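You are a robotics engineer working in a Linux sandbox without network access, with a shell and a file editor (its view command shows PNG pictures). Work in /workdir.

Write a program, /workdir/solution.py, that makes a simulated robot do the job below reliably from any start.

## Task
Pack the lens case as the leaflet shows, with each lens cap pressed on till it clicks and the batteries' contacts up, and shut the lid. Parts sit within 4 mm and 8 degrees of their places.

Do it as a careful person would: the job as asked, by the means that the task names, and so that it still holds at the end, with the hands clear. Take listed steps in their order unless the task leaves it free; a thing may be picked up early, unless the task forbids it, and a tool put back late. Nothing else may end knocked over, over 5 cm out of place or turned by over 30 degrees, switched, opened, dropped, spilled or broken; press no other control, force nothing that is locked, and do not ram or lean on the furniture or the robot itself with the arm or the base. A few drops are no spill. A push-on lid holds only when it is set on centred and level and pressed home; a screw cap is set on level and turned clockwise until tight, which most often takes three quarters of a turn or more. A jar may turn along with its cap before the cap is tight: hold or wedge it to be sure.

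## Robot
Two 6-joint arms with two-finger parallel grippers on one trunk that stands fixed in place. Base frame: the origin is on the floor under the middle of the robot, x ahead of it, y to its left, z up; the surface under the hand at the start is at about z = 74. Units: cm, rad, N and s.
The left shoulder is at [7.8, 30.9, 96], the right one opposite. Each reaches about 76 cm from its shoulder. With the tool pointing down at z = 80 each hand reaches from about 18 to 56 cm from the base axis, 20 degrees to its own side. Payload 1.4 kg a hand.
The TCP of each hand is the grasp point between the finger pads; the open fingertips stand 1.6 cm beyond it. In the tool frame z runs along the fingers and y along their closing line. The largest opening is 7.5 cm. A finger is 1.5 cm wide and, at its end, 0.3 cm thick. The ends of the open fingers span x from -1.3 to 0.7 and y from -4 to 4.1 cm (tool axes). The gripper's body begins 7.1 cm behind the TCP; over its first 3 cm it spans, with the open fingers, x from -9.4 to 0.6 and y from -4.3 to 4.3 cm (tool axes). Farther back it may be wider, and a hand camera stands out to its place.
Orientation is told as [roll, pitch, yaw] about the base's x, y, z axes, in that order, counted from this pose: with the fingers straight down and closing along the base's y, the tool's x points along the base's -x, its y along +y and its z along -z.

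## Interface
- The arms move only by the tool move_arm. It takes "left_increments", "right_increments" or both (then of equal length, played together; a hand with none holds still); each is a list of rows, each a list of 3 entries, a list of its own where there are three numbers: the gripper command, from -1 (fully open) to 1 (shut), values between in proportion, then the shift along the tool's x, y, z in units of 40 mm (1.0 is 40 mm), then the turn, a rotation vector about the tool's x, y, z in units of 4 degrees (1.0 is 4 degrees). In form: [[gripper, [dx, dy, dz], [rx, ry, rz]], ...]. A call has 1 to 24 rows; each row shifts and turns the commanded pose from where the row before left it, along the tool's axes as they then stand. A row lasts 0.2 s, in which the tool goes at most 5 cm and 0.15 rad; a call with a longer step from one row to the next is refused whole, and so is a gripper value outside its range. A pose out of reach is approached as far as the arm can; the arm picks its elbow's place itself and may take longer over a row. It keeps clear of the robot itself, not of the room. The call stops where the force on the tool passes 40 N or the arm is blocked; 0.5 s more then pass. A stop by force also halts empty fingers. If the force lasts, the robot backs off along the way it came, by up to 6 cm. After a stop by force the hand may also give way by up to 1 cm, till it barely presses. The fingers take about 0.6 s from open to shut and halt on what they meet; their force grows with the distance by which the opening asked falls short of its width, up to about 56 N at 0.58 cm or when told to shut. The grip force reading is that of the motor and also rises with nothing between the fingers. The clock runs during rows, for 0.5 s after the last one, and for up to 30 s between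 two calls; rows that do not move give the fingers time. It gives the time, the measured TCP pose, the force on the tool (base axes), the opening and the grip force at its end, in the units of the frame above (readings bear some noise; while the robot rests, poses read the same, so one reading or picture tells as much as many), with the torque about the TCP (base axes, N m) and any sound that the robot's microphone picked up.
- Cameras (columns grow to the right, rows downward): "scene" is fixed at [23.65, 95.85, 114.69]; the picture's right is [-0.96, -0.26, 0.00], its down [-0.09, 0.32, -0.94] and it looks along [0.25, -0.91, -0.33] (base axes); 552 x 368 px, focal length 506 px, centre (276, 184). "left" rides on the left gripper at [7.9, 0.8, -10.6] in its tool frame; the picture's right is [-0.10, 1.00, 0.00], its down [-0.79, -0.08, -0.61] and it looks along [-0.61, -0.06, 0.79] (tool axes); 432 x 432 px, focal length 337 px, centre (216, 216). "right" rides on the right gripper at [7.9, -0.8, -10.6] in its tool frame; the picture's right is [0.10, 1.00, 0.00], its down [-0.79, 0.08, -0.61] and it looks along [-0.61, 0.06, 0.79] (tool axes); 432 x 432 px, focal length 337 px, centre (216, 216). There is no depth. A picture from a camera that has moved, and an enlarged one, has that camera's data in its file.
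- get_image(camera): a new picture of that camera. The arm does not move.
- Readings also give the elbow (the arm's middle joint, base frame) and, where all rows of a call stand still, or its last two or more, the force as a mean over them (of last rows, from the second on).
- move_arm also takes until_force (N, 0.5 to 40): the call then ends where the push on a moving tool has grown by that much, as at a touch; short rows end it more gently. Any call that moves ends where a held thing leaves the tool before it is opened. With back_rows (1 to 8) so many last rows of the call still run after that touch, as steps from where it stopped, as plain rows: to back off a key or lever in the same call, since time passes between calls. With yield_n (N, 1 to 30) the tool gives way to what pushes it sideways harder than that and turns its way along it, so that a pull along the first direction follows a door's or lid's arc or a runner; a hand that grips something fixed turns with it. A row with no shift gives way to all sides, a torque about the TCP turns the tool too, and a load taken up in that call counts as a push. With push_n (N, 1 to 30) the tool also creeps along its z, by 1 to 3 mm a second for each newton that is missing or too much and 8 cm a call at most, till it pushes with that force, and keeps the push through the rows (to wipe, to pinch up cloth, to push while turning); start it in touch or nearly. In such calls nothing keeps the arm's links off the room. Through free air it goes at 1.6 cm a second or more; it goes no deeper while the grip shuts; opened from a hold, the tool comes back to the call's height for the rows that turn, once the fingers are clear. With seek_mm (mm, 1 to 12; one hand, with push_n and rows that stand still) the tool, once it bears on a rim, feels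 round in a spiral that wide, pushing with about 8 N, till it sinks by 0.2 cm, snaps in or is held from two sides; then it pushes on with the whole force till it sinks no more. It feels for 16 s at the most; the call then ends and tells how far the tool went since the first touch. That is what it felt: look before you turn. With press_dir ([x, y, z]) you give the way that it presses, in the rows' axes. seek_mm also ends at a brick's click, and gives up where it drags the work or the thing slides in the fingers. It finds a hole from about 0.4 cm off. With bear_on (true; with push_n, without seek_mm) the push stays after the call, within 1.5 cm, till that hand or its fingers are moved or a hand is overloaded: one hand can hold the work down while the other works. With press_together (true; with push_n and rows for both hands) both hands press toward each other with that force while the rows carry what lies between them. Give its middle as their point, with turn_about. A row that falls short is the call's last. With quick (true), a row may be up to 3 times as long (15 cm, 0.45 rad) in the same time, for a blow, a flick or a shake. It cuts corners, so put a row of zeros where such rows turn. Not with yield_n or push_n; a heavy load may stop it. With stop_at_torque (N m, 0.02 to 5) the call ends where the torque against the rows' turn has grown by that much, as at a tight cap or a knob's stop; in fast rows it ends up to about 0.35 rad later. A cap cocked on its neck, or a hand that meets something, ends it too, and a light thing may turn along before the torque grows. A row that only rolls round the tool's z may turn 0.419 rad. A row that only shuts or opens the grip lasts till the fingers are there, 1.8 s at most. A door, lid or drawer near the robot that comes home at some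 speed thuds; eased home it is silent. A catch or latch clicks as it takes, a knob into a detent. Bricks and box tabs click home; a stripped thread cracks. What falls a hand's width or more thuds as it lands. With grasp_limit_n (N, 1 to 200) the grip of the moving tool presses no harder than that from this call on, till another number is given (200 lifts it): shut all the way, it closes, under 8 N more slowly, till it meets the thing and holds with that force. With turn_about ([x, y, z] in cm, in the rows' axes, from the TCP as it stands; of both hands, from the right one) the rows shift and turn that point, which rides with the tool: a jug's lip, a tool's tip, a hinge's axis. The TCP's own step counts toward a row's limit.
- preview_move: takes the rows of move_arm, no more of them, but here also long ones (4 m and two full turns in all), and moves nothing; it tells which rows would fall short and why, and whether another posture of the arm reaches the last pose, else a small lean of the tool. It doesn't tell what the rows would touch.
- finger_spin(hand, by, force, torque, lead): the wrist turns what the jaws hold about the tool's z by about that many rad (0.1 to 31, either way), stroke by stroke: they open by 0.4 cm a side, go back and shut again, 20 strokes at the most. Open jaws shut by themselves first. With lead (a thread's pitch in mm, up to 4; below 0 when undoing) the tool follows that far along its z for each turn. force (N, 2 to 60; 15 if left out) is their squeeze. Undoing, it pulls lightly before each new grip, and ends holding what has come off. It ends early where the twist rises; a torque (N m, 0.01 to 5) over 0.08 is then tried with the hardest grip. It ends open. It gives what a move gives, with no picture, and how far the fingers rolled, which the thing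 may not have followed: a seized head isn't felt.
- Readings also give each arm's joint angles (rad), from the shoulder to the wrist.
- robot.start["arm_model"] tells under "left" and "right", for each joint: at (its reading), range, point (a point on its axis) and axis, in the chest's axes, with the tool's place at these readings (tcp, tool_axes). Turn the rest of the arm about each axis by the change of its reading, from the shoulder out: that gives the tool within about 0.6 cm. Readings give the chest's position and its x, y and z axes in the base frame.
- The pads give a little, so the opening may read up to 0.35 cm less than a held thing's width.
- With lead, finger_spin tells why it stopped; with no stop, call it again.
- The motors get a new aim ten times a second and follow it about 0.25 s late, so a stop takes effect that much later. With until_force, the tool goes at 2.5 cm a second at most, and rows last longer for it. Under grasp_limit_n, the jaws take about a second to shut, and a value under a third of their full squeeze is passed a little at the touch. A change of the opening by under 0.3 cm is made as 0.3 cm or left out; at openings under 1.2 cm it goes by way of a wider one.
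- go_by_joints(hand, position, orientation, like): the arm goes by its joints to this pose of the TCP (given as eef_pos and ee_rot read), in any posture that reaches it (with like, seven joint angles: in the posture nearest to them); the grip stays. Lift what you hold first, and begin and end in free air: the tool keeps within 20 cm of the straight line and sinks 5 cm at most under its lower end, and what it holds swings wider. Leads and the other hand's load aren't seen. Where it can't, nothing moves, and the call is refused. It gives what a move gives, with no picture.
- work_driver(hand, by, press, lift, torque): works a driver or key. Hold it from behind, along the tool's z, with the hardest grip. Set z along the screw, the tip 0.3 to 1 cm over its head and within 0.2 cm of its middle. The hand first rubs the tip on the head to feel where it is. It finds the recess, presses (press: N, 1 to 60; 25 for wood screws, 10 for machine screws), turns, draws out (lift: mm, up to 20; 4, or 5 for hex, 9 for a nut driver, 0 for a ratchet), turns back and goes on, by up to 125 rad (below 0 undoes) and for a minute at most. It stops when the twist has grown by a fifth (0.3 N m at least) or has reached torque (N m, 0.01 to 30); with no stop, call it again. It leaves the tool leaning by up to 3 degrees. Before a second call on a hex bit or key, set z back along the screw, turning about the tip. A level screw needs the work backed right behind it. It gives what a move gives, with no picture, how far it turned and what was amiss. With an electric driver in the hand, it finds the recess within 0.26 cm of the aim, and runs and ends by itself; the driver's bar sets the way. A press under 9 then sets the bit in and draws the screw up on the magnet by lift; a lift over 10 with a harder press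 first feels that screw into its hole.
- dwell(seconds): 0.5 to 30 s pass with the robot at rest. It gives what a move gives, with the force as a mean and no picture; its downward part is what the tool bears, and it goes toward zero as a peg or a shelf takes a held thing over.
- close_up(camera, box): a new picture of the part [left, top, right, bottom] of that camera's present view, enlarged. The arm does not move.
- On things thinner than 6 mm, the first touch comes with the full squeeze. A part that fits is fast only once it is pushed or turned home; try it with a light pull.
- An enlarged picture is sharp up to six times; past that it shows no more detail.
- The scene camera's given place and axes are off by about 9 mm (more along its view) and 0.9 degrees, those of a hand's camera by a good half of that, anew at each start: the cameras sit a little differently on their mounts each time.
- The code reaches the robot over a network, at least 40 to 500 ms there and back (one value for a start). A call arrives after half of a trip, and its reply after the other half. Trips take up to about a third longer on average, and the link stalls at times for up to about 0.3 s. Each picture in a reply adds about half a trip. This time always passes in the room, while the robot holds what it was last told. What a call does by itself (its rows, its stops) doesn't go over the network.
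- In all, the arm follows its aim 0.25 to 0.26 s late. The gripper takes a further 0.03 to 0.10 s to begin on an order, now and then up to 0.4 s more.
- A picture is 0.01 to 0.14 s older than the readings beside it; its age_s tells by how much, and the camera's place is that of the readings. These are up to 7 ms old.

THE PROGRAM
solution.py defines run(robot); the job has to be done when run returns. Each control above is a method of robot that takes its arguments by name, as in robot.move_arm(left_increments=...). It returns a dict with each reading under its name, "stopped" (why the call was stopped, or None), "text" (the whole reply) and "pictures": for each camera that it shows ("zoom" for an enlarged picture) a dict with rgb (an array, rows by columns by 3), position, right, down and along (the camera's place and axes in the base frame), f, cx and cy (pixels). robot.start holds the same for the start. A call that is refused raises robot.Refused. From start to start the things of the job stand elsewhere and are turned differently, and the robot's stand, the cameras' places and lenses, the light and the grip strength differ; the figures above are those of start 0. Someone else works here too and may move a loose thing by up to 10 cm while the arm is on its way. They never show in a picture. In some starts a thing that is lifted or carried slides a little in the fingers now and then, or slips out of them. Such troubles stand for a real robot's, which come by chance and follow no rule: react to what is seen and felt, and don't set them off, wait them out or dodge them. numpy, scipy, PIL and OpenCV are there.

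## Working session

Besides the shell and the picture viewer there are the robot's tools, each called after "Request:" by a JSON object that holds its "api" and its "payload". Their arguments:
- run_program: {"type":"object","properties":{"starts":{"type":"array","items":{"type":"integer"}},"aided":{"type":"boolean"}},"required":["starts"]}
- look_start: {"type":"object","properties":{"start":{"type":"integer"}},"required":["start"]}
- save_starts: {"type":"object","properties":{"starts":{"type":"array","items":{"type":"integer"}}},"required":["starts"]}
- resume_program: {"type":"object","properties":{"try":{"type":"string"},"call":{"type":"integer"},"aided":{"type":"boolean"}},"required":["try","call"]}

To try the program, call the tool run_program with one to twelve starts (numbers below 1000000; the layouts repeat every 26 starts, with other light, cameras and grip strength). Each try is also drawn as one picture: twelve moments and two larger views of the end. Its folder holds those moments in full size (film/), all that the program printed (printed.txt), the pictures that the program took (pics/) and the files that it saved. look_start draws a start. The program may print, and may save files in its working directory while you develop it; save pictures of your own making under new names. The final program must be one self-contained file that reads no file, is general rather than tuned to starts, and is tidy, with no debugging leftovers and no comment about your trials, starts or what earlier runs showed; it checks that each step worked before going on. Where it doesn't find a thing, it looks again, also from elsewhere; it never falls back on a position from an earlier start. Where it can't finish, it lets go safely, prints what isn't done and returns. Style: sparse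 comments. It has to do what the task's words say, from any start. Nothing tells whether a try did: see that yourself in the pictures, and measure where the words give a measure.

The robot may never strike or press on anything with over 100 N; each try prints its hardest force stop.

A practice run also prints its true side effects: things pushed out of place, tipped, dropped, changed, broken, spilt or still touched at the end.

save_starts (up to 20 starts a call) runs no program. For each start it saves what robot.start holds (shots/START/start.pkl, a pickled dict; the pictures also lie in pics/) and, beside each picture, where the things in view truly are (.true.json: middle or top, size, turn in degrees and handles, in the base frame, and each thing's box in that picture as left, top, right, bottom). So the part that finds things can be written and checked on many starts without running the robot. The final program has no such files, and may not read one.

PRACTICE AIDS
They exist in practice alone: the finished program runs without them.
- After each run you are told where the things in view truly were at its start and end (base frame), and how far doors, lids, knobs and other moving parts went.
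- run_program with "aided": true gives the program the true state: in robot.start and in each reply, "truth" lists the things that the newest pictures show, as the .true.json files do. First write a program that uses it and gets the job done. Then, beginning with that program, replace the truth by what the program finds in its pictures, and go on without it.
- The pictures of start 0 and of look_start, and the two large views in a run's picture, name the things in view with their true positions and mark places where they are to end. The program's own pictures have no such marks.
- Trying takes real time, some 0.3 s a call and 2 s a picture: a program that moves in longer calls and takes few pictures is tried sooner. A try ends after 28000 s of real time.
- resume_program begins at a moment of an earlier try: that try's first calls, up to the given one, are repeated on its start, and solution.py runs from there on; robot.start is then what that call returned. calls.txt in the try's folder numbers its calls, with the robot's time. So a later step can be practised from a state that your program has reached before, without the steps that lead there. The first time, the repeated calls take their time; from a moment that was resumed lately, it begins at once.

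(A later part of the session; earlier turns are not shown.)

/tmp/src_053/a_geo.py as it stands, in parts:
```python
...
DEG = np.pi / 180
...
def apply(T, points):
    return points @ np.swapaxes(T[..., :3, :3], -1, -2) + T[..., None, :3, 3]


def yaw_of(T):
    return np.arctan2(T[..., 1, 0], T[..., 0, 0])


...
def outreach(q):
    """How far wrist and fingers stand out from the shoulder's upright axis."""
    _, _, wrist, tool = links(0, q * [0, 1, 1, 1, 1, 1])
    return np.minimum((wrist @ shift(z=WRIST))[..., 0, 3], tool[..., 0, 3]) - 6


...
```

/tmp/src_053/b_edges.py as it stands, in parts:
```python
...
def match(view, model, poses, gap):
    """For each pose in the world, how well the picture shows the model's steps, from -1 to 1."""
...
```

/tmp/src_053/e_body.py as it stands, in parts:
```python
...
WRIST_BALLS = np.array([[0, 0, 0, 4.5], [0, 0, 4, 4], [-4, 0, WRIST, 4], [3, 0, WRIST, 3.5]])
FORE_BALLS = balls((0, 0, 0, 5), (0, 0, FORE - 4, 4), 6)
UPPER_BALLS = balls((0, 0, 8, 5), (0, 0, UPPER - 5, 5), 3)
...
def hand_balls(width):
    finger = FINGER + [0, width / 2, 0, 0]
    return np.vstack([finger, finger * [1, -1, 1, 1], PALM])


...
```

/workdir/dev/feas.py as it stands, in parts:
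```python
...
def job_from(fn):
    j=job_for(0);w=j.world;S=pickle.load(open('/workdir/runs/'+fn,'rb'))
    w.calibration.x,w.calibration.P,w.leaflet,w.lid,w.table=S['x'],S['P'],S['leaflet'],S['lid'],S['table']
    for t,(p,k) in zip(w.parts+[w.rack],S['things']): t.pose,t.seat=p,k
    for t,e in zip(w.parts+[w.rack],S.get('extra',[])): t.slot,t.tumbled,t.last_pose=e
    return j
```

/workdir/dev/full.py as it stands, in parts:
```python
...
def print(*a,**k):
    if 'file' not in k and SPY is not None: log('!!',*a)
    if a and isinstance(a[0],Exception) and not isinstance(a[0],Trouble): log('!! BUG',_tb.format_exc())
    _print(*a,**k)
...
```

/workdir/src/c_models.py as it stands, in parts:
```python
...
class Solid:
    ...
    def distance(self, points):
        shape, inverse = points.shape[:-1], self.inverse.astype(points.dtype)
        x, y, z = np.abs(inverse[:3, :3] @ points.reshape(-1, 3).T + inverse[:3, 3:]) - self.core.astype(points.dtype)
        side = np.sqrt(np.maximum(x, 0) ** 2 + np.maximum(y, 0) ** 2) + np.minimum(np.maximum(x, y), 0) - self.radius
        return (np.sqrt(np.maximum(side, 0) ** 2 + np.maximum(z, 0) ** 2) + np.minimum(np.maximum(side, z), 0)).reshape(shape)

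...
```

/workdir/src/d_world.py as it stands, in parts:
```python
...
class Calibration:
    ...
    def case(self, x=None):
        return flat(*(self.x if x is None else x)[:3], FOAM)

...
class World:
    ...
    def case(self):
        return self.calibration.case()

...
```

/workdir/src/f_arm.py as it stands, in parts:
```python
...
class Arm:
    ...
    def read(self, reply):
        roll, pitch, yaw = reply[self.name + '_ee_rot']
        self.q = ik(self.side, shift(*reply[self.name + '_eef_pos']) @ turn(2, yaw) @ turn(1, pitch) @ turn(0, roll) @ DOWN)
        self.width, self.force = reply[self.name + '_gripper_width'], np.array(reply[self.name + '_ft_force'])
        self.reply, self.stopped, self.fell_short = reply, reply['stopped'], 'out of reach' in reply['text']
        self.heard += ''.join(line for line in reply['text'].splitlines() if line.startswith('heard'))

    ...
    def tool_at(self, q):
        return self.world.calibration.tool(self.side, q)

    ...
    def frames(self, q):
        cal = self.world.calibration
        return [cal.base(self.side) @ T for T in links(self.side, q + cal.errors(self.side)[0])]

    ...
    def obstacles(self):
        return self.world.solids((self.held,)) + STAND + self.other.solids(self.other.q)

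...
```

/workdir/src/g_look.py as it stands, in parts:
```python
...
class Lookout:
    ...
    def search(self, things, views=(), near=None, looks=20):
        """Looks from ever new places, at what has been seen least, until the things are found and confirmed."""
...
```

Request:
{"api": "run_program", "payload": {"starts": [90,91,92,93,95,96,97,98,99,102,103,105], "aided": true}}

```text
start 90: the program ran to its end; ended at 895 s after 460 calls; force stops 0; side effects: none; picture: runs/059_start90/film.png
truly, at the start (base frame, cm): lens case middle [38.0, -3.2, 75.9], turned -92.0 degrees; red-ringed lens middle [32.3, 21.7, 76.4], turned 69.0 degrees; yellow-ringed lens middle [33.3, 32.2, 76.6], turned -139.0 degrees; white-ringed lens middle [48.5, 32.6, 76.9], turned 165.0 degrees; orange filter middle [49.0, 17.2, 77.1], turned -81.0 degrees; blue filter middle [47.6, 25.4, 77.1], turned -81.0 degrees; grey filter middle [48.3, 21.3, 77.1], turned -81.0 degrees; camera battery middle [28.9, -35.5, 76.6], turned 58.0 degrees; camera battery middle [38.3, -25.5, 76.6], turned 11.0 degrees; red lens cap middle [63.3, -15.1, 74.7], turned -138.0 degrees; yellow lens cap middle [53.7, -23.1, 74.7], turned 16.0 degrees; green lens cap middle [40.4, -39.3, 74.7], turned 121.0 degrees; white lens cap middle [51.8, -40.9, 74.7], turned -28.0 degrees; lens case lid middle [53.9, -3.7, 85.5], turned to 108.0 degrees (shut 0.0, open 108.0); filter rack middle [48.3, 21.3, 75.0], turned -81.0 degrees
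truly, at the end (base frame, cm): lens case middle [38.0, -3.2, 75.9], turned -92.0 degrees; yellow-ringed lens middle [43.6, 0.1, 77.4], turned 129.0 degrees; green-ringed lens middle [43.3, -7.3, 77.5], turned -143.0 degrees; orange filter middle [35.9, 8.4, 77.3], turned -91.0 degrees; blue filter middle [35.8, 4.4, 77.3], turned -92.0 degrees; grey filter middle [35.7, 0.4, 77.3], turned -92.0 degrees; camera battery middle [35.3, -6.5, 77.4], turned 88.0 degrees; red lens cap middle [43.9, 7.3, 79.2], turned -104.0 degrees; yellow lens cap middle [43.6, 0.1, 79.6], turned -112.0 degrees; green lens cap middle [43.3, -7.3, 79.9], turned -133.0 degrees
truly, parts that move: lens case lid turns from 0 (shut) to 108 (open) degrees: 108 at the start, -0 to 108 on the way, -0 at the end
The case is packed and shut.

start 91: the program ran to its end; ended at 985 s after 541 calls; force stops 0; side effects: none; picture: runs/059_start91/film.png
truly, at the start (base frame, cm): lens case middle [37.9, -1.2, 75.9], turned -77.0 degrees; red-ringed lens middle [29.1, 23.8, 76.4], turned -82.0 degrees; yellow-ringed lens middle [48.3, 41.9, 76.6], turned -88.0 degrees; green-ringed lens middle [40.1, 42.2, 76.7], turned 168.0 degrees; white-ringed lens middle [34.1, 33.1, 76.9], turned 91.0 degrees; orange filter middle [42.7, 25.8, 77.1], turned -100.0 degrees; blue filter middle [44.2, 34.1, 77.1], turned -100.0 degrees; grey filter middle [43.4, 29.9, 77.1], turned -100.0 degrees; camera battery middle [42.2, -27.4, 76.6], turned 55.0 degrees; camera battery middle [32.6, -24.4, 76.6], turned 66.0 degrees; red lens cap middle [56.7, -21.4, 74.7], turned -127.0 degrees; yellow lens cap middle [29.4, -40.4, 74.7], turned 49.0 degrees; green lens cap middle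 [25.4, -26.0, 74.7], turned 149.0 degrees; white lens cap middle [61.7, -1.8, 74.7], turned 107.0 degrees; filter rack middle [43.4, 29.9, 75.0], turned -100.0 degrees; lens case lid middle [53.4, 2.5, 85.5], turned to 108.0 degrees (shut 0.0, open 108.0)
truly, at the end (base frame, cm): lens case middle [38.0, -1.3, 75.9], turned -78.0 degrees; camera battery middle [36.0, -5.3, 77.4], turned 102.0 degrees; filter rack middle [43.4, 29.9, 75.0], turned -100.0 degrees
truly, parts that move: lens case lid turns from 0 (shut) to 108 (open) degrees: 108 at the start, -0 to 108 on the way, -0 at the end
the red cap is not where it was thought to be
The case is packed and shut.

start 92: the program ran to its end; ended at 812 s after 436 calls; force stops 0; side effects: none; picture: runs/059_start92/film.png
truly, at the start (base frame, cm): lens case middle [33.9, 4.1, 75.9], turned -51.0 degrees; red-ringed lens middle [25.9, 27.8, 76.4], turned -177.0 degrees; yellow-ringed lens middle [32.1, 49.8, 76.6], turned -94.0 degrees; green-ringed lens middle [38.3, 37.0, 76.7], turned 173.0 degrees; white-ringed lens middle [29.0, 42.0, 76.9], turned 99.0 degrees; orange filter middle [48.0, 31.4, 77.1], turned -86.0 degrees; blue filter middle [47.3, 39.7, 77.1], turned -86.0 degrees; grey filter middle [47.6, 35.5, 77.1], turned -86.0 degrees; camera battery middle [30.7, -19.8, 76.6], turned -146.0 degrees; camera battery middle [54.7, -23.0, 76.6], turned -32.0 degrees; red lens cap middle [46.8, -31.5, 74.7], turned 135.0 degrees; yellow lens cap middle [34.4, -28.8, 74.7], turned -26.0 degrees; green lens cap middle [25.9, -28.9, 74.7], turned -87.0 degrees; white lens cap middle [61.1, -2.6, 74.7], turned 122.0 degrees; lens case lid middle [46.3, 14.1, 85.5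], turned to 108.0 degrees (shut 0.0, open 108.0); filter rack middle [47.6, 35.5, 75.0], turned -86.0 degrees
truly, at the end (base frame, cm): lens case middle [34.0, 4.1, 75.9], turned -51.0 degrees; camera battery middle [38.3, -5.5, 77.4], turned -52.0 degrees; filter rack middle [47.6, 35.6, 75.0], turned -86.0 degrees
truly, parts that move: lens case lid turns from 0 (shut) to 108 (open) degrees: 108 at the start, -0 to 108 on the way, -0 at the end
The case is packed and shut.

start 93: the program ran to its end; ended at 910 s after 494 calls; force stops 0; side effects: none; picture: runs/059_start93/film.png
truly, at the start (base frame, cm): lens case middle [45.9, -0.2, 75.9], turned -34.0 degrees; red-ringed lens middle [43.2, 24.4, 76.4], turned -71.0 degrees; yellow-ringed lens middle [32.2, 32.0, 76.6], turned -169.0 degrees; green-ringed lens middle [34.2, 23.0, 76.7], turned 111.0 degrees; white-ringed lens middle [48.6, 42.3, 76.9], turned 171.0 degrees; orange filter middle [53.8, 26.1, 77.1], turned -81.0 degrees; blue filter middle [52.5, 34.4, 77.1], turned -81.0 degrees; grey filter middle [53.2, 30.3, 77.1], turned -81.0 degrees; camera battery middle [42.2, -21.0, 76.6], turned 6.0 degrees; camera battery middle [30.1, -24.1, 76.6], turned 28.0 degrees; red lens cap middle [50.7, -33.8, 74.7], turned 57.0 degrees; green lens cap middle [35.7, -33.3, 74.7], turned 114.0 degrees; white lens cap middle [49.5, -25.4, 74.7], turned -72.0 degrees; lens case lid middle [54.7, 13.0, 85.5], turned to 108.0 degrees (shut 0.0, open 108.0); filter rack middle [53.2, 30.3, 75.0], turned -81.0 degrees
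truly, at the end (base frame, cm): lens case middle [45.9, -0.2, 75.9], turned -34.0 degrees; white-ringed lens middle [58.2, -1.9, 77.7], turned 141.0 degrees; camera battery middle [53.0, -8.2, 77.4], turned 146.0 degrees
truly, parts that move: lens case lid turns from 0 (shut) to 108 (open) degrees: 108 at the start, -0 to 108 on the way, -0 at the end
the white lens is not where it was thought to be
the red lens has swung in the fingers
The case is packed and shut.

start 95: the program ran to its end; ended at 1084 s after 576 calls; force stops 0; side effects: none; picture: runs/059_start95/film.png
truly, at the start (base frame, cm): lens case middle [47.9, 6.6, 75.9], turned 13.0 degrees; red-ringed lens middle [52.5, 51.3, 76.4], turned 87.0 degrees; yellow-ringed lens middle [32.0, 38.6, 76.6], turned 73.0 degrees; green-ringed lens middle [42.3, 24.0, 76.7], turned -1.0 degrees; white-ringed lens middle [48.6, 41.7, 76.9], turned 18.0 degrees; orange filter middle [58.6, 30.0, 77.1], turned -81.0 degrees; blue filter middle [57.3, 38.3, 77.1], turned -81.0 degrees; grey filter middle [58.0, 34.1, 77.1], turned -81.0 degrees; camera battery middle [55.3, -16.4, 76.6], turned -127.0 degrees; camera battery middle [48.9, -13.0, 76.6], turned -147.0 degrees; red lens cap middle [56.0, -27.4, 74.7], turned -2.0 degrees; yellow lens cap middle [39.9, -13.6, 74.7], turned -59.0 degrees; green lens cap middle [45.4, -26.4, 74.7], turned -27.0 degrees; white lens cap middle [33.5, -23.3, 74.7], turned -110.0 degrees; lens case lid middle [44.4, 22.1, 85.5], turned to 108.0 degrees (shut 0.0, open 108.0); filter rack middle [58.0, 34.1, 75.0], turned -81.0 degrees
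truly, at the end (base frame, cm): lens case middle [47.8, 4.9, 75.9], turned 9.0 degrees; white-ringed lens middle [57.9, 12.1, 77.7], turned -7.0 degrees; camera battery middle [58.5, 3.8, 77.4], turned -171.0 degrees; camera battery middle [51.8, 2.8, 77.4], turned -171.0 degrees; green lens cap middle [50.8, 11.0, 79.9], turned 55.0 degrees; white lens cap middle [57.9, 12.1, 80.2], turned -11.0 degrees
truly, parts that move: lens case lid turns from 0 (shut) to 108 (open) degrees: 108 at the start, -0 to 108 on the way, -0 at the end
the green lens has slipped out
the green lens has slipped out
the red cap is not where it was thought to be
The case is packed and shut.

start 96: the program ran to its end; ended at 1029 s after 521 calls; force stops 0; side effects: none; picture: runs/059_start96/film.png
truly, at the start (base frame, cm): lens case middle [44.7, -8.2, 75.9], turned 180.0 degrees; red-ringed lens middle [38.6, 24.4, 76.4], turned -122.0 degrees; yellow-ringed lens middle [41.8, 13.1, 76.6], turned -30.0 degrees; green-ringed lens middle [67.9, -0.6, 76.7], turned 40.0 degrees; white-ringed lens middle [53.8, 29.4, 76.9], turned -4.0 degrees; orange filter middle [55.7, 14.3, 77.1], turned -86.0 degrees; blue filter middle [55.1, 22.7, 77.1], turned -86.0 degrees; grey filter middle [55.4, 18.5, 77.1], turned -86.0 degrees; camera battery middle [29.0, -25.8, 76.6], turned -120.0 degrees; camera battery middle [55.7, -26.8, 76.6], turned -121.0 degrees; red lens cap middle [32.3, -37.6, 74.7], turned 64.0 degrees; yellow lens cap middle [65.9, -48.7, 74.7], turned 176.0 degrees; green lens cap middle [48.2, -40.2, 74.7], turned -167.0 degrees; white lens cap middle [64.5, -33.2, 74.7], turned -80.0 degrees; lens case lid middle [44.7, -24.0, 85.5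], turned to 108.0 degrees (shut 0.0, open 108.0); filter rack middle [55.4, 18.5, 75.0], turned -86.0 degrees
truly, at the end (base frame, cm): lens case middle [44.7, -8.2, 75.9], turned 180.0 degrees; red-ringed lens middle [55.4, -13.7, 77.2], turned -177.0 degrees; orange filter middle [56.3, -5.7, 77.3], turned 0.0 degrees; blue filter middle [52.3, -5.7, 77.3], turned 0.0 degrees; camera battery middle [34.4, -5.3, 77.4], turned 0.0 degrees; camera battery middle [41.2, -5.3, 77.4], turned 180.0 degrees; red lens cap middle [55.4, -13.7, 79.2], turned 99.0 degrees
truly, parts that move: lens case lid turns from 0 (shut) to 108 (open) degrees: 108 at the start, -0 to 108 on the way, -0 at the end
The case is packed and shut.

start 97: the program ran to its end; ended at 1009 s after 509 calls; force stops 1, the hardest at 40 N; side effects: none; picture: runs/059_start97/film.png
truly, at the start (base frame, cm): lens case middle [39.1, -1.7, 75.9], turned -96.0 degrees; red-ringed lens middle [40.5, 24.0, 76.4], turned -159.0 degrees; yellow-ringed lens middle [32.1, 24.3, 76.6], turned 109.0 degrees; green-ringed lens middle [48.8, 27.5, 76.7], turned -178.0 degrees; white-ringed lens middle [58.4, 38.4, 76.9], turned -144.0 degrees; orange filter middle [57.6, 21.8, 77.1], turned -97.0 degrees; blue filter middle [58.6, 30.1, 77.1], turned -97.0 degrees; grey filter middle [58.1, 26.0, 77.1], turned -97.0 degrees; camera battery middle [36.0, -22.4, 76.6], turned 58.0 degrees; camera battery middle [38.8, -31.6, 76.6], turned -41.0 degrees; red lens cap middle [67.1, -20.6, 74.7], turned -122.0 degrees; yellow lens cap middle [50.7, -27.0, 74.7], turned 14.0 degrees; green lens cap middle [36.2, -38.8, 74.7], turned -105.0 degrees; white lens cap middle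 [63.5, -9.7, 74.7], turned 0.0 degrees; lens case lid middle [54.9, -3.5, 85.5], turned to 108.0 degrees (shut 0.0, open 108.0); filter rack middle [58.1, 26.0, 75.0], turned -97.0 degrees
truly, at the end (base frame, cm): lens case middle [39.1, -1.8, 75.9], turned -96.0 degrees; red-ringed lens middle [45.7, 8.2, 77.2], turned 125.0 degrees; yellow-ringed lens middle [44.8, 1.1, 77.4], turned 49.0 degrees; green-ringed lens middle [44.2, -6.3, 77.5], turned 121.0 degrees; white-ringed lens middle [43.3, -13.5, 77.7], turned 155.0 degrees; orange filter middle [37.9, 9.9, 77.3], turned -96.0 degrees; blue filter middle [37.5, 6.0, 77.3], turned -96.0 degrees; grey filter middle [37.0, 1.9, 77.3], turned -96.0 degrees; camera battery middle [35.2, -11.6, 77.4], turned 84.0 degrees; red lens cap middle [45.7, 8.2, 79.2], turned -109.0 degrees; yellow lens cap middle [44.8, 1.1, 79.6], turned 98.0 degrees; green lens cap middle [44.2, -6.3, 79.9], turned 31.0 degrees; white lens cap middle [43.3, -13.5, 80.2], turned 83.0 degrees
truly, parts that move: lens case lid turns from 0 (shut) to 108 (open) degrees: 108 at the start, -0 to 108 on the way, -0 at the end
the right arm was stopped on its way
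The case is packed and shut.

start 98: the program ran to its end; ended at 935 s after 494 calls; force stops 0; side effects: none; picture: runs/059_start98/film.png
truly, at the start (base frame, cm): lens case middle [58.8, -6.1, 75.9], turned -17.0 degrees; red-ringed lens middle [42.6, 21.3, 76.4], turned 71.0 degrees; yellow-ringed lens middle [57.5, 42.1, 76.6], turned 55.0 degrees; green-ringed lens middle [35.4, 29.7, 76.7], turned 165.0 degrees; white-ringed lens middle [36.6, 40.4, 76.9], turned -1.0 degrees; orange filter middle [55.6, 21.0, 77.1], turned -93.0 degrees; blue filter middle [56.1, 29.4, 77.1], turned -93.0 degrees; grey filter middle [55.9, 25.2, 77.1], turned -93.0 degrees; camera battery middle [55.6, -30.9, 76.6], turned 13.0 degrees; camera battery middle [37.3, -21.1, 76.6], turned 116.0 degrees; red lens cap middle [37.4, -28.8, 74.7], turned 12.0 degrees; green lens cap middle [44.9, -37.9, 74.7], turned 117.0 degrees; white lens cap middle [45.9, -28.1, 74.7], turned 36.0 degrees; lens case lid middle [63.5, 9.0, 85.5], turned to 108.0 degrees (shut 0.0, open 108.0); filter rack middle [55.9, 25.2, 75.0], turned -93.0 degrees
truly, at the end (base frame, cm): lens case middle [55.2, -4.5, 75.9], turned -17.0 degrees; camera battery middle [57.8, -8.0, 77.4], turned -17.0 degrees; camera battery middle [64.3, -10.2, 77.4], turned 163.0 degrees
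truly, parts that move: lens case lid turns from 0 (shut) to 108 (open) degrees: 108 at the start, -0 to 108 on the way, -0 at the end
the white lens is not where it was thought to be
The case is packed and shut.

start 99: the program ran to its end; ended at 1117 s after 563 calls; force stops 0; side effects: none; picture: runs/059_start99/film.png
truly, at the start (base frame, cm): lens case middle [46.0, 0.4, 75.9], turned -77.0 degrees; red-ringed lens middle [39.7, 25.0, 76.4], turned -169.0 degrees; yellow-ringed lens middle [27.2, 15.2, 76.6], turned 140.0 degrees; green-ringed lens middle [48.1, 32.1, 76.7], turned -166.0 degrees; white-ringed lens middle [32.0, 29.1, 76.9], turned -151.0 degrees; orange filter middle [57.4, 28.3, 77.1], turned -92.0 degrees; blue filter middle [57.7, 36.7, 77.1], turned -92.0 degrees; grey filter middle [57.6, 32.5, 77.1], turned -92.0 degrees; camera battery middle [32.4, -26.6, 76.6], turned 109.0 degrees; camera battery middle [30.9, -34.9, 76.6], turned 39.0 degrees; red lens cap middle [47.7, -29.3, 74.7], turned -60.0 degrees; yellow lens cap middle [56.7, -35.7, 74.7], turned -118.0 degrees; green lens cap middle [39.0, -26.5, 74.7], turned 36.0 degrees; lens case lid middle [61.5, 3.9, 85.5], turned to 108.0 degrees (shut 0.0, open 108.0); filter rack middle [57.6, 32.5, 75.0], turned -92.0 degrees
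truly, at the end (base frame, cm): lens case middle [41.0, -1.8, 75.9], turned -86.0 degrees; camera battery middle [38.7, -5.4, 77.4], turned 94.0 degrees
truly, parts that move: lens case lid turns from 0 (shut) to 108 (open) degrees: 108 at the start, -0 to 108 on the way, -0 at the end
the case has been moved
the white cap is not where it was thought to be
the white cap is not where it was thought to be
The case is packed and shut.

start 102: the program ran to its end; ended at 1335 s after 623 calls; force stops 0; side effects: none; picture: runs/059_start102/film.png
truly, at the start (base frame, cm): lens case middle [35.9, -2.4, 75.9], turned -84.0 degrees; red-ringed lens middle [34.4, 40.3, 76.4], turned -127.0 degrees; yellow-ringed lens middle [29.7, 32.0, 76.6], turned 171.0 degrees; green-ringed lens middle [44.1, 46.6, 76.7], turned 139.0 degrees; white-ringed lens middle [25.1, 21.3, 76.9], turned -176.0 degrees; orange filter middle [50.5, 21.1, 77.1], turned -69.0 degrees; blue filter middle [47.5, 28.9, 77.1], turned -69.0 degrees; grey filter middle [49.0, 25.0, 77.1], turned -69.0 degrees; camera battery middle [45.7, -33.9, 76.6], turned 131.0 degrees; camera battery middle [39.7, -26.7, 76.6], turned -119.0 degrees; yellow lens cap middle [64.6, 7.1, 74.7], turned -84.0 degrees; green lens cap middle [36.4, -46.0, 74.7], turned -163.0 degrees; white lens cap middle [32.1, -38.4, 74.7], turned 38.0 degrees; lens case lid middle [51.7, -0.8, 85.5], turned to 108.0 degrees (shut 0.0, open 108.0); filter rack middle [49.0, 25.0, 75.0], turned -69.0 degrees
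truly, at the end (base frame, cm): lens case middle [34.0, -1.7, 75.9], turned -90.0 degrees; red-ringed lens middle [39.5, 8.9, 77.2], turned 124.0 degrees; green-ringed lens middle [39.5, -5.5, 77.5], turned 48.0 degrees; white-ringed lens middle [39.5, -12.8, 77.7], turned 147.0 degrees; orange filter middle [31.5, 9.7, 77.3], turned -90.0 degrees; blue filter middle [31.5, 5.7, 77.3], turned -90.0 degrees; grey filter middle [31.4, 1.7, 77.3], turned -90.0 degrees; camera battery middle [31.3, -5.3, 77.4], turned -90.0 degrees; red lens cap middle [39.5, 8.9, 79.2], turned -7.0 degrees; yellow lens cap middle [39.6, 1.8, 79.6], turned -67.0 degrees; green lens cap middle [39.5, -5.5, 79.9], turned -55.0 degrees; white lens cap middle [39.5, -12.8, 80.2], turned 146.0 degrees
truly, parts that move: lens case lid turns from 0 (shut) to 108 (open) degrees: 108 at the start, -0 to 108 on the way, -0 at the end
The case is packed and shut.

start 103: the program ran to its end; ended at 1218 s after 571 calls; force stops 0; side effects: none; picture: runs/059_start103/film.png
truly, at the start (base frame, cm): lens case middle [41.3, -13.3, 75.9], turned -78.0 degrees; red-ringed lens middle [32.8, 31.4, 76.4], turned -117.0 degrees; yellow-ringed lens middle [37.5, 13.2, 76.6], turned 90.0 degrees; green-ringed lens middle [52.6, 32.6, 76.7], turned 97.0 degrees; white-ringed lens middle [60.7, -4.6, 76.9], turned 96.0 degrees; orange filter middle [49.8, 15.9, 77.1], turned -118.0 degrees; blue filter middle [53.8, 23.3, 77.1], turned -118.0 degrees; grey filter middle [51.8, 19.6, 77.1], turned -118.0 degrees; camera battery middle [29.3, -34.4, 76.6], turned -106.0 degrees; camera battery middle [37.5, -35.6, 76.6], turned 64.0 degrees; red lens cap middle [50.6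, -50.4, 74.7], turned 158.0 degrees; yellow lens cap middle [32.5, -44.4, 74.7], turned 174.0 degrees; green lens cap middle [63.9, -32.7, 74.7], turned 10.0 degrees; filter rack middle [51.8, 19.6, 75.0], turned -118.0 degrees
truly, at the end (base frame, cm): lens case middle [38.3, -12.1, 75.9], turned -87.0 degrees; camera battery middle [35.7, -15.6, 77.4], turned -87.0 degrees
truly, parts that move: lens case lid turns from 0 (shut) to 108 (open) degrees: 108 at the start, -0 to 108 on the way, -0 at the end
The case is packed and shut.

start 105: the program ran to its end; ended at 820 s after 462 calls; force stops 0; side effects: none; picture: runs/059_start105/film.png
truly, at the start (base frame, cm): lens case middle [37.3, -1.8, 75.9], turned -91.0 degrees; red-ringed lens middle [38.0, 41.4, 76.4], turned 81.0 degrees; yellow-ringed lens middle [32.2, 21.2, 76.6], turned -107.0 degrees; green-ringed lens middle [28.7, 31.8, 76.7], turned -151.0 degrees; orange filter middle [52.9, 21.8, 77.1], turned -92.0 degrees; blue filter middle [53.1, 30.2, 77.1], turned -92.0 degrees; grey filter middle [53.0, 26.0, 77.1], turned -92.0 degrees; camera battery middle [28.4, -21.7, 76.6], turned -39.0 degrees; camera battery middle [38.3, -40.8, 76.6], turned 59.0 degrees; red lens cap middle [36.0, -23.8, 74.7], turned 172.0 degrees; yellow lens cap middle [48.1, -36.1, 74.7], turned 155.0 degrees; green lens cap middle [27.8, -47.9, 74.7], turned -144.0 degrees; white lens cap middle [27.8, -34.6, 74.7], turned 15.0 degrees; lens case lid middle [53.2, -2.1, 85.5], turned to 108.0 degrees (shut 0.0, open 108.0); filter rack middle [53.0, 26.0, 75.0], turned -92.0 degrees
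truly, at the end (base frame, cm): lens case middle [37.3, -1.8, 75.9], turned -91.0 degrees; red-ringed lens middle [42.9, 8.8, 77.2], turned -65.0 degrees; yellow-ringed lens middle [42.8, 1.5, 77.4], turned 179.0 degrees; green-ringed lens middle [42.6, -5.8, 77.5], turned -172.0 degrees; white-ringed lens middle [42.5, -13.0, 77.7], turned 30.0 degrees; orange filter middle [35.0, 9.7, 77.3], turned -91.0 degrees; blue filter middle [35.0, 5.8, 77.3], turned -92.0 degrees; grey filter middle [34.9, 1.7, 77.3], turned -91.0 degrees; camera battery middle [34.4, -5.1, 77.4], turned -91.0 degrees; red lens cap middle [42.9, 8.8, 79.2], turned -136.0 degrees; yellow lens cap middle [42.8, 1.5, 79.6], turned -82.0 degrees; green lens cap middle [42.6, -5.8, 79.9], turned -21.0 degrees; white lens cap middle [42.5, -13.0, 80.2], turned 67.0 degrees
truly, parts that move: lens case lid turns from 0 (shut) to 108 (open) degrees: 108 at the start, -0 to 108 on the way, -0 at the end
the red lens is not where it was thought to be
The case is packed and shut.
```

```bash
cd /workdir; cd dev; python chk.py 059; cd ..; grep -B8 -A8 'stopped on its way' runs/059_start97/log.txt | cut -c1-190; echo; grep -B6 -A10 'swung' runs/059_start93/log.txt | cut -c1-170
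```

```text
059_start102 max xy,z,yaw,tilt [0.14 0.05 0.   0.  ] lid -0.0 case moved 2.0 -6 []
059_start103 max xy,z,yaw,tilt [0.16 0.05 1.   0.  ] lid -0.0 case moved 3.1 -9 []
059_start105 max xy,z,yaw,tilt [0.21 0.05 1.   0.  ] lid -0.0 case moved 0.0 0 []
059_start90 max xy,z,yaw,tilt [0.16 0.05 1.   0.  ] lid -0.0 case moved 0.0 0 []
059_start91 max xy,z,yaw,tilt [0.24 0.05 1.   0.  ] lid -0.0 case moved 0.2 -1 []
059_start92 max xy,z,yaw,tilt [0.17 0.05 1.   0.  ] lid -0.0 case moved 0.1 0 []
059_start93 max xy,z,yaw,tilt [0.13 0.05 0.   0.  ] lid -0.0 case moved 0.0 0 []
059_start95 max xy,z,yaw,tilt [0.26 0.05 1.   0.  ] lid -0.0 case moved 1.7 -4 []
059_start96 max xy,z,yaw,tilt [0.2  0.05 0.   0.  ] lid -0.0 case moved 0.0 0 []
059_start97 max xy,z,yaw,tilt [0.21 0.05 0.   0.  ] lid -0.0 case moved 0.1 0 []
059_start98 max xy,z,yaw,tilt [0.14 0.05 1.   0.  ] lid -0.0 case moved 3.9 0 []
059_start99 max xy,z,yaw,tilt [0.17 0.05 1.   0.  ] lid -0.0 case moved 5.5 -9 []
[240 484s]   hold s0.98 n40 w4.59 shift [-0.3   0.01  0.36] turn [0.55 2.02 0.07]
[240 484s]   sight elbow 0.68 est [0.02 0.33 3.31] TRUE [0.03 0.34 3.2 ] yaw 0 tilt [1]
[244 489s]   hold s1.00 n42 w4.59 shift [-0.31 -0.    0.37] turn [0.29 1.75 0.03]
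[244 489s]   sight elbow 0.79 est [-0.34 -0.09  2.08] TRUE [-0.34  0.    1.9 ] yaw 0 tilt [2]
[250 502s] TEXT heard: snap
[250 502s]   IN True h -0.41 [ 1.7  2.4 14.5] TRUE [ 0.07 -0.06 -0.1 ] yaw 0 tilt [1]
[253 509s] MOVE white cap right tilt 8 8 lean 0 0 cost 1.7 from [ 48.38 -38.58] err 0.18 SEAT
[257 525s] STOP stopped in row 2 (right hand): the force on the tool passed its limit at 40 N (the readings are from after the stop); the commande
[258 526s] !! the right arm was stopped on its way
[258 526s] RECOVER
[259 527s] MOVE yellow cap right tilt 8 8 lean 0 0 cost 1.9 from [ 49.7  -26.69] err 0.32 SEAT
[262 534s]   refit yellow cap m0.89 s0.97 moved [-0.01  0.04  0.08]
[269 546s]   hold s1.00 n43 w4.96 shift [0.12 0.01 0.14] turn [-0.03 -0.16  0.  ]
[273 558s]   hold s1.00 n43 w4.96 shift [0.12 0.01 0.13] turn [-0.03 -0.15  0.  ]
[273 558s]   sight elbow 0.66 est [0.52 0.21 3.66] TRUE [0.51 0.23 3.6 ] yaw 0 tilt [0]
[276 562s]   hold s1.00 n43 w4.96 shift [0.12 0.   0.13] turn [ 0.25 -0.21 -0.04]
[276 562s]   sight elbow 0.65 est [ 0.05 -0.03  2.23] TRUE [ 0.03 -0.02  2.2 ] yaw 0 tilt [1]

[175 324s]   hold s0.77 n50 w4.81 shift [-0.06 -0.02  0.23] turn [-0.26 -0.57  0.36]
[175 324s]   sight elbow 2.18 est [-0.42  0.06  6.53] TRUE [-0.71 -0.18  6.6 ] yaw 0 tilt [1]
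[179 328s]   hold s0.78 n51 w4.81 shift [-0.06 -0.03  0.24] turn [-0.25 -0.5   0.35]
[179 328s]   sight elbow 2.19 est [ 0.01 -0.1   3.95] TRUE [-0.24 -0.35  4.  ] yaw 0 tilt [0]
[184 340s]   IN False h 0.92 [ 1.4 -0.4  3.8] TRUE [0.29 0.13 0.4 ] yaw 0 tilt [16]
[187 345s]   hold s0.64 n34 w4.81 shift [ 0.59  0.01 -0.72] turn [-0.02 20.9   0.05]
[187 345s] !! the red lens has swung in the fingers
[187 345s] RECOVER
[190 348s]   hold s0.58 n32 w4.81 shift [ 0.59  0.01 -0.72] turn [-0.02 20.9   0.05]
[193 361s]   hold s0.71 n39 w4.81 shift [ 0.01 -0.05 -0.31] turn [-0.19 14.88  0.39]
[199 370s]   refitT (0.98, 86, ([34.4, 25.1, 76.7], 90)) was ([34.9, 25.2, 76.8], 90) TRUE [([34.5, 24.9, 76.8], 90)]
[199 370s] MOVE red lens left tilt 39 55 lean 90 0 cost 5.4 from [33.24 22.99] err 2.32 aside [49.27 42.59]
[202 380s]   refitT (0.95, 86, ([34.5, 25.1, 76.9], 90)) was ([34.4, 25.1, 76.7], 90) TRUE [([34.5, 24.9, 76.8], 90)]
[210 392s]   hold s0.99 n84 w5.37 shift [0.04 0.   0.15] turn [-0.34  0.13  0.49]
[213 405s]   hold s1.00 n86 w5.37 shift [ 0.   -0.01  0.17] turn [-0.32 -0.36  0.42]
[219 418s]   refit red lens m0.83 s0.93 moved [ 0.07 -0.05  0.18]
[219 418s] MOVE red lens left tilt 8 8 lean 0 0 cost 1.2 from [50.03 42.71] err 0.34 SEAT
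```

```bash
cd /workdir; grep -A1 -E '^(25[2-9]|260) ' runs/059_start97/trace.txt | grep -v '^--' | cut -c1-260; grep -E "^25[3-9] " runs/059_start97/calls.txt; cd dev; cat > t.py <<'E'
from feas import *
import re
j=job_from('059_start97/state253.pkl');w=j.world;a=j.arms[0];a.width=6
print(w.case[:3,3],yaw_of(w.case)/DEG,w.lid/DEG, None if w.leaflet is None else w.leaflet[:3,3])
L=open('../runs/059_start97/trace.txt').read().splitlines()
for k,l in enumerate(L):
  if re.match(r'25[3-9] ',l):
    q=np.array(list(map(float,re.search(r'q \[([^]]*)\]',L[k+1]).group(1).split())));hand=hand_balls(a.width)
    print(l[:3],'q',q,'tool',a.tool_at(q)[:3,3],'outreach',outreach(q))
    for nm,T,sh in zip('UFWH',a.frames(q),(UPPER_BALLS,FORE_BALLS,WRIST_BALLS,hand)):
        P=apply(T,sh[:,:3])
        for s in a.obstacles():
            d=s.distance(P)-sh[:,3]
            if d.min()<2.5: print('  ',nm,getattr(s.owner,'name',s.owner),round(d.min(),2),sh[d.argmin()],P[d.argmin()].round(1))
E
python t.py
```

```text
252 506.9 right 2 at [42.88 -6.01 81.5 ] off [ 0.18 -0.06  0.68] F [ 0.3 -0.4  0.4] w 5.58 {}
      q [ 0.69  0.95  1.08  1.08  0.07 -0.81] lead [-0. -0. -0. -0.  0. -0.] 
253 508.9 right 6 at [42.86 -5.9  84.8 ] off [-0.02  0.13 -0.7 ] F [-5.3 -5.5 -1. ] w 5.58 {}
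      q [ 0.69  0.92  1.    1.2   0.08 -0.8 ] lead [-0.    0.    0.01 -0.02 -0.01 -0.  ] 
254 511.2 right 1 at [42.93 -5.9  84.9 ] off [ 0.07 -0.    0.11] F [ 2.7  1.  -0.1] w 5.98 {'grasp_limit_n': 50}
      q [ 0.69  0.92  1.    1.19  0.07 -0.81] lead [-0.01 -0.01 -0.    0.   -0.01 -0.  ] 
255 517.8 right 24 at [41.1  -2.12 96.48] off [2.   1.06 0.54] F [-11.2  -4.   -6. ] w 5.98 {}
      q [ 0.46  0.79  0.87  1.39 -0.39  0.92] lead [-0.01 -0.01 -0.    0.   -0.01 -0.  ] 
256 523.7 right 24 at [ 56.21 -16.67 101.37] off [ 0.06  0.17 -0.64] F [-20.6  -4.3 -13.3] w 5.98 {}
      q [ 0.22  0.83  0.51  1.23 -0.16 -0.16] lead [-0.01 -0.01 -0.    0.   -0.01 -0.  ] 
257 524.8 right 24 at [ 56.07 -16.79 100.32] off [ 4.42 10.92 14.  ] F [12.6  2.2  3.6] w 5.98 {}
      q [ 0.21  0.85  0.51  1.24 -0.17 -0.17] lead [-0.01 -0.01 -0.    0.   -0.01 -0.  ] stops so far: 1, the hardest at 40 N | stopped in row 2 (right hand): the force on the tool passed its limit at 40 N (the readings are from after the stop); the commanded 
259 527.1 right 2 at [ 56.12 -16.81 100.2 ] off [ 0.05 -0.02 -0.12] F [3.4 0.5 2.2] w 5.98 {}
      q [ 0.21  0.86  0.51  1.25 -0.17 -0.17] lead [-0. -0.  0. -0. -0. -0.] stops so far: 1, the hardest at 40 N
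260 529.6 right 1 at [ 56.1  -16.83 100.58] off [ 0.03 -0.05  0.28] F [-5.7 -0.8 -3. ] w 6.77 {'grasp_limit_n': 50}
      q [ 0.21  0.85  0.51  1.24 -0.17 -0.17] lead [-0. -0.  0. -0. -0. -0.] stops so far: 1, the hardest at 40 N
253 508.9 s move_arm
254 511.2 s move_arm
255 517.8 s move_arm
256 523.7 s move_arm
257 524.8 s move_arm
258 525.9 s go_by_joints
259 527.1 s move_arm
[39.013 -1.575 77.8  ] -95.86264414964255 108.0 [70.977 28.132 74.   ]
253 q [ 0.69  0.92  1.    1.2   0.08 -0.8 ] tool [42.733 -6.059 84.886] outreach 45.531465640599706
254 q [ 0.69  0.92  1.    1.19  0.07 -0.81] tool [42.852 -5.791 84.792] outreach 45.80266246281936
255 q [ 0.46  0.79  0.87  1.39 -0.39  0.92] tool [41.051 -2.1   96.315] outreach 45.006282615839865
256 q [ 0.22  0.83  0.51  1.23 -0.16 -0.16] tool [ 56.245 -16.482 101.527] outreach 47.97515404464651
257 q [ 0.21  0.85  0.51  1.24 -0.17 -0.17] tool [ 56.229 -16.901 100.503] outreach 48.363202017014
259 q [ 0.21  0.86  0.51  1.25 -0.17 -0.17] tool [ 56.044 -16.95   99.952] outreach 48.51748196873482
```

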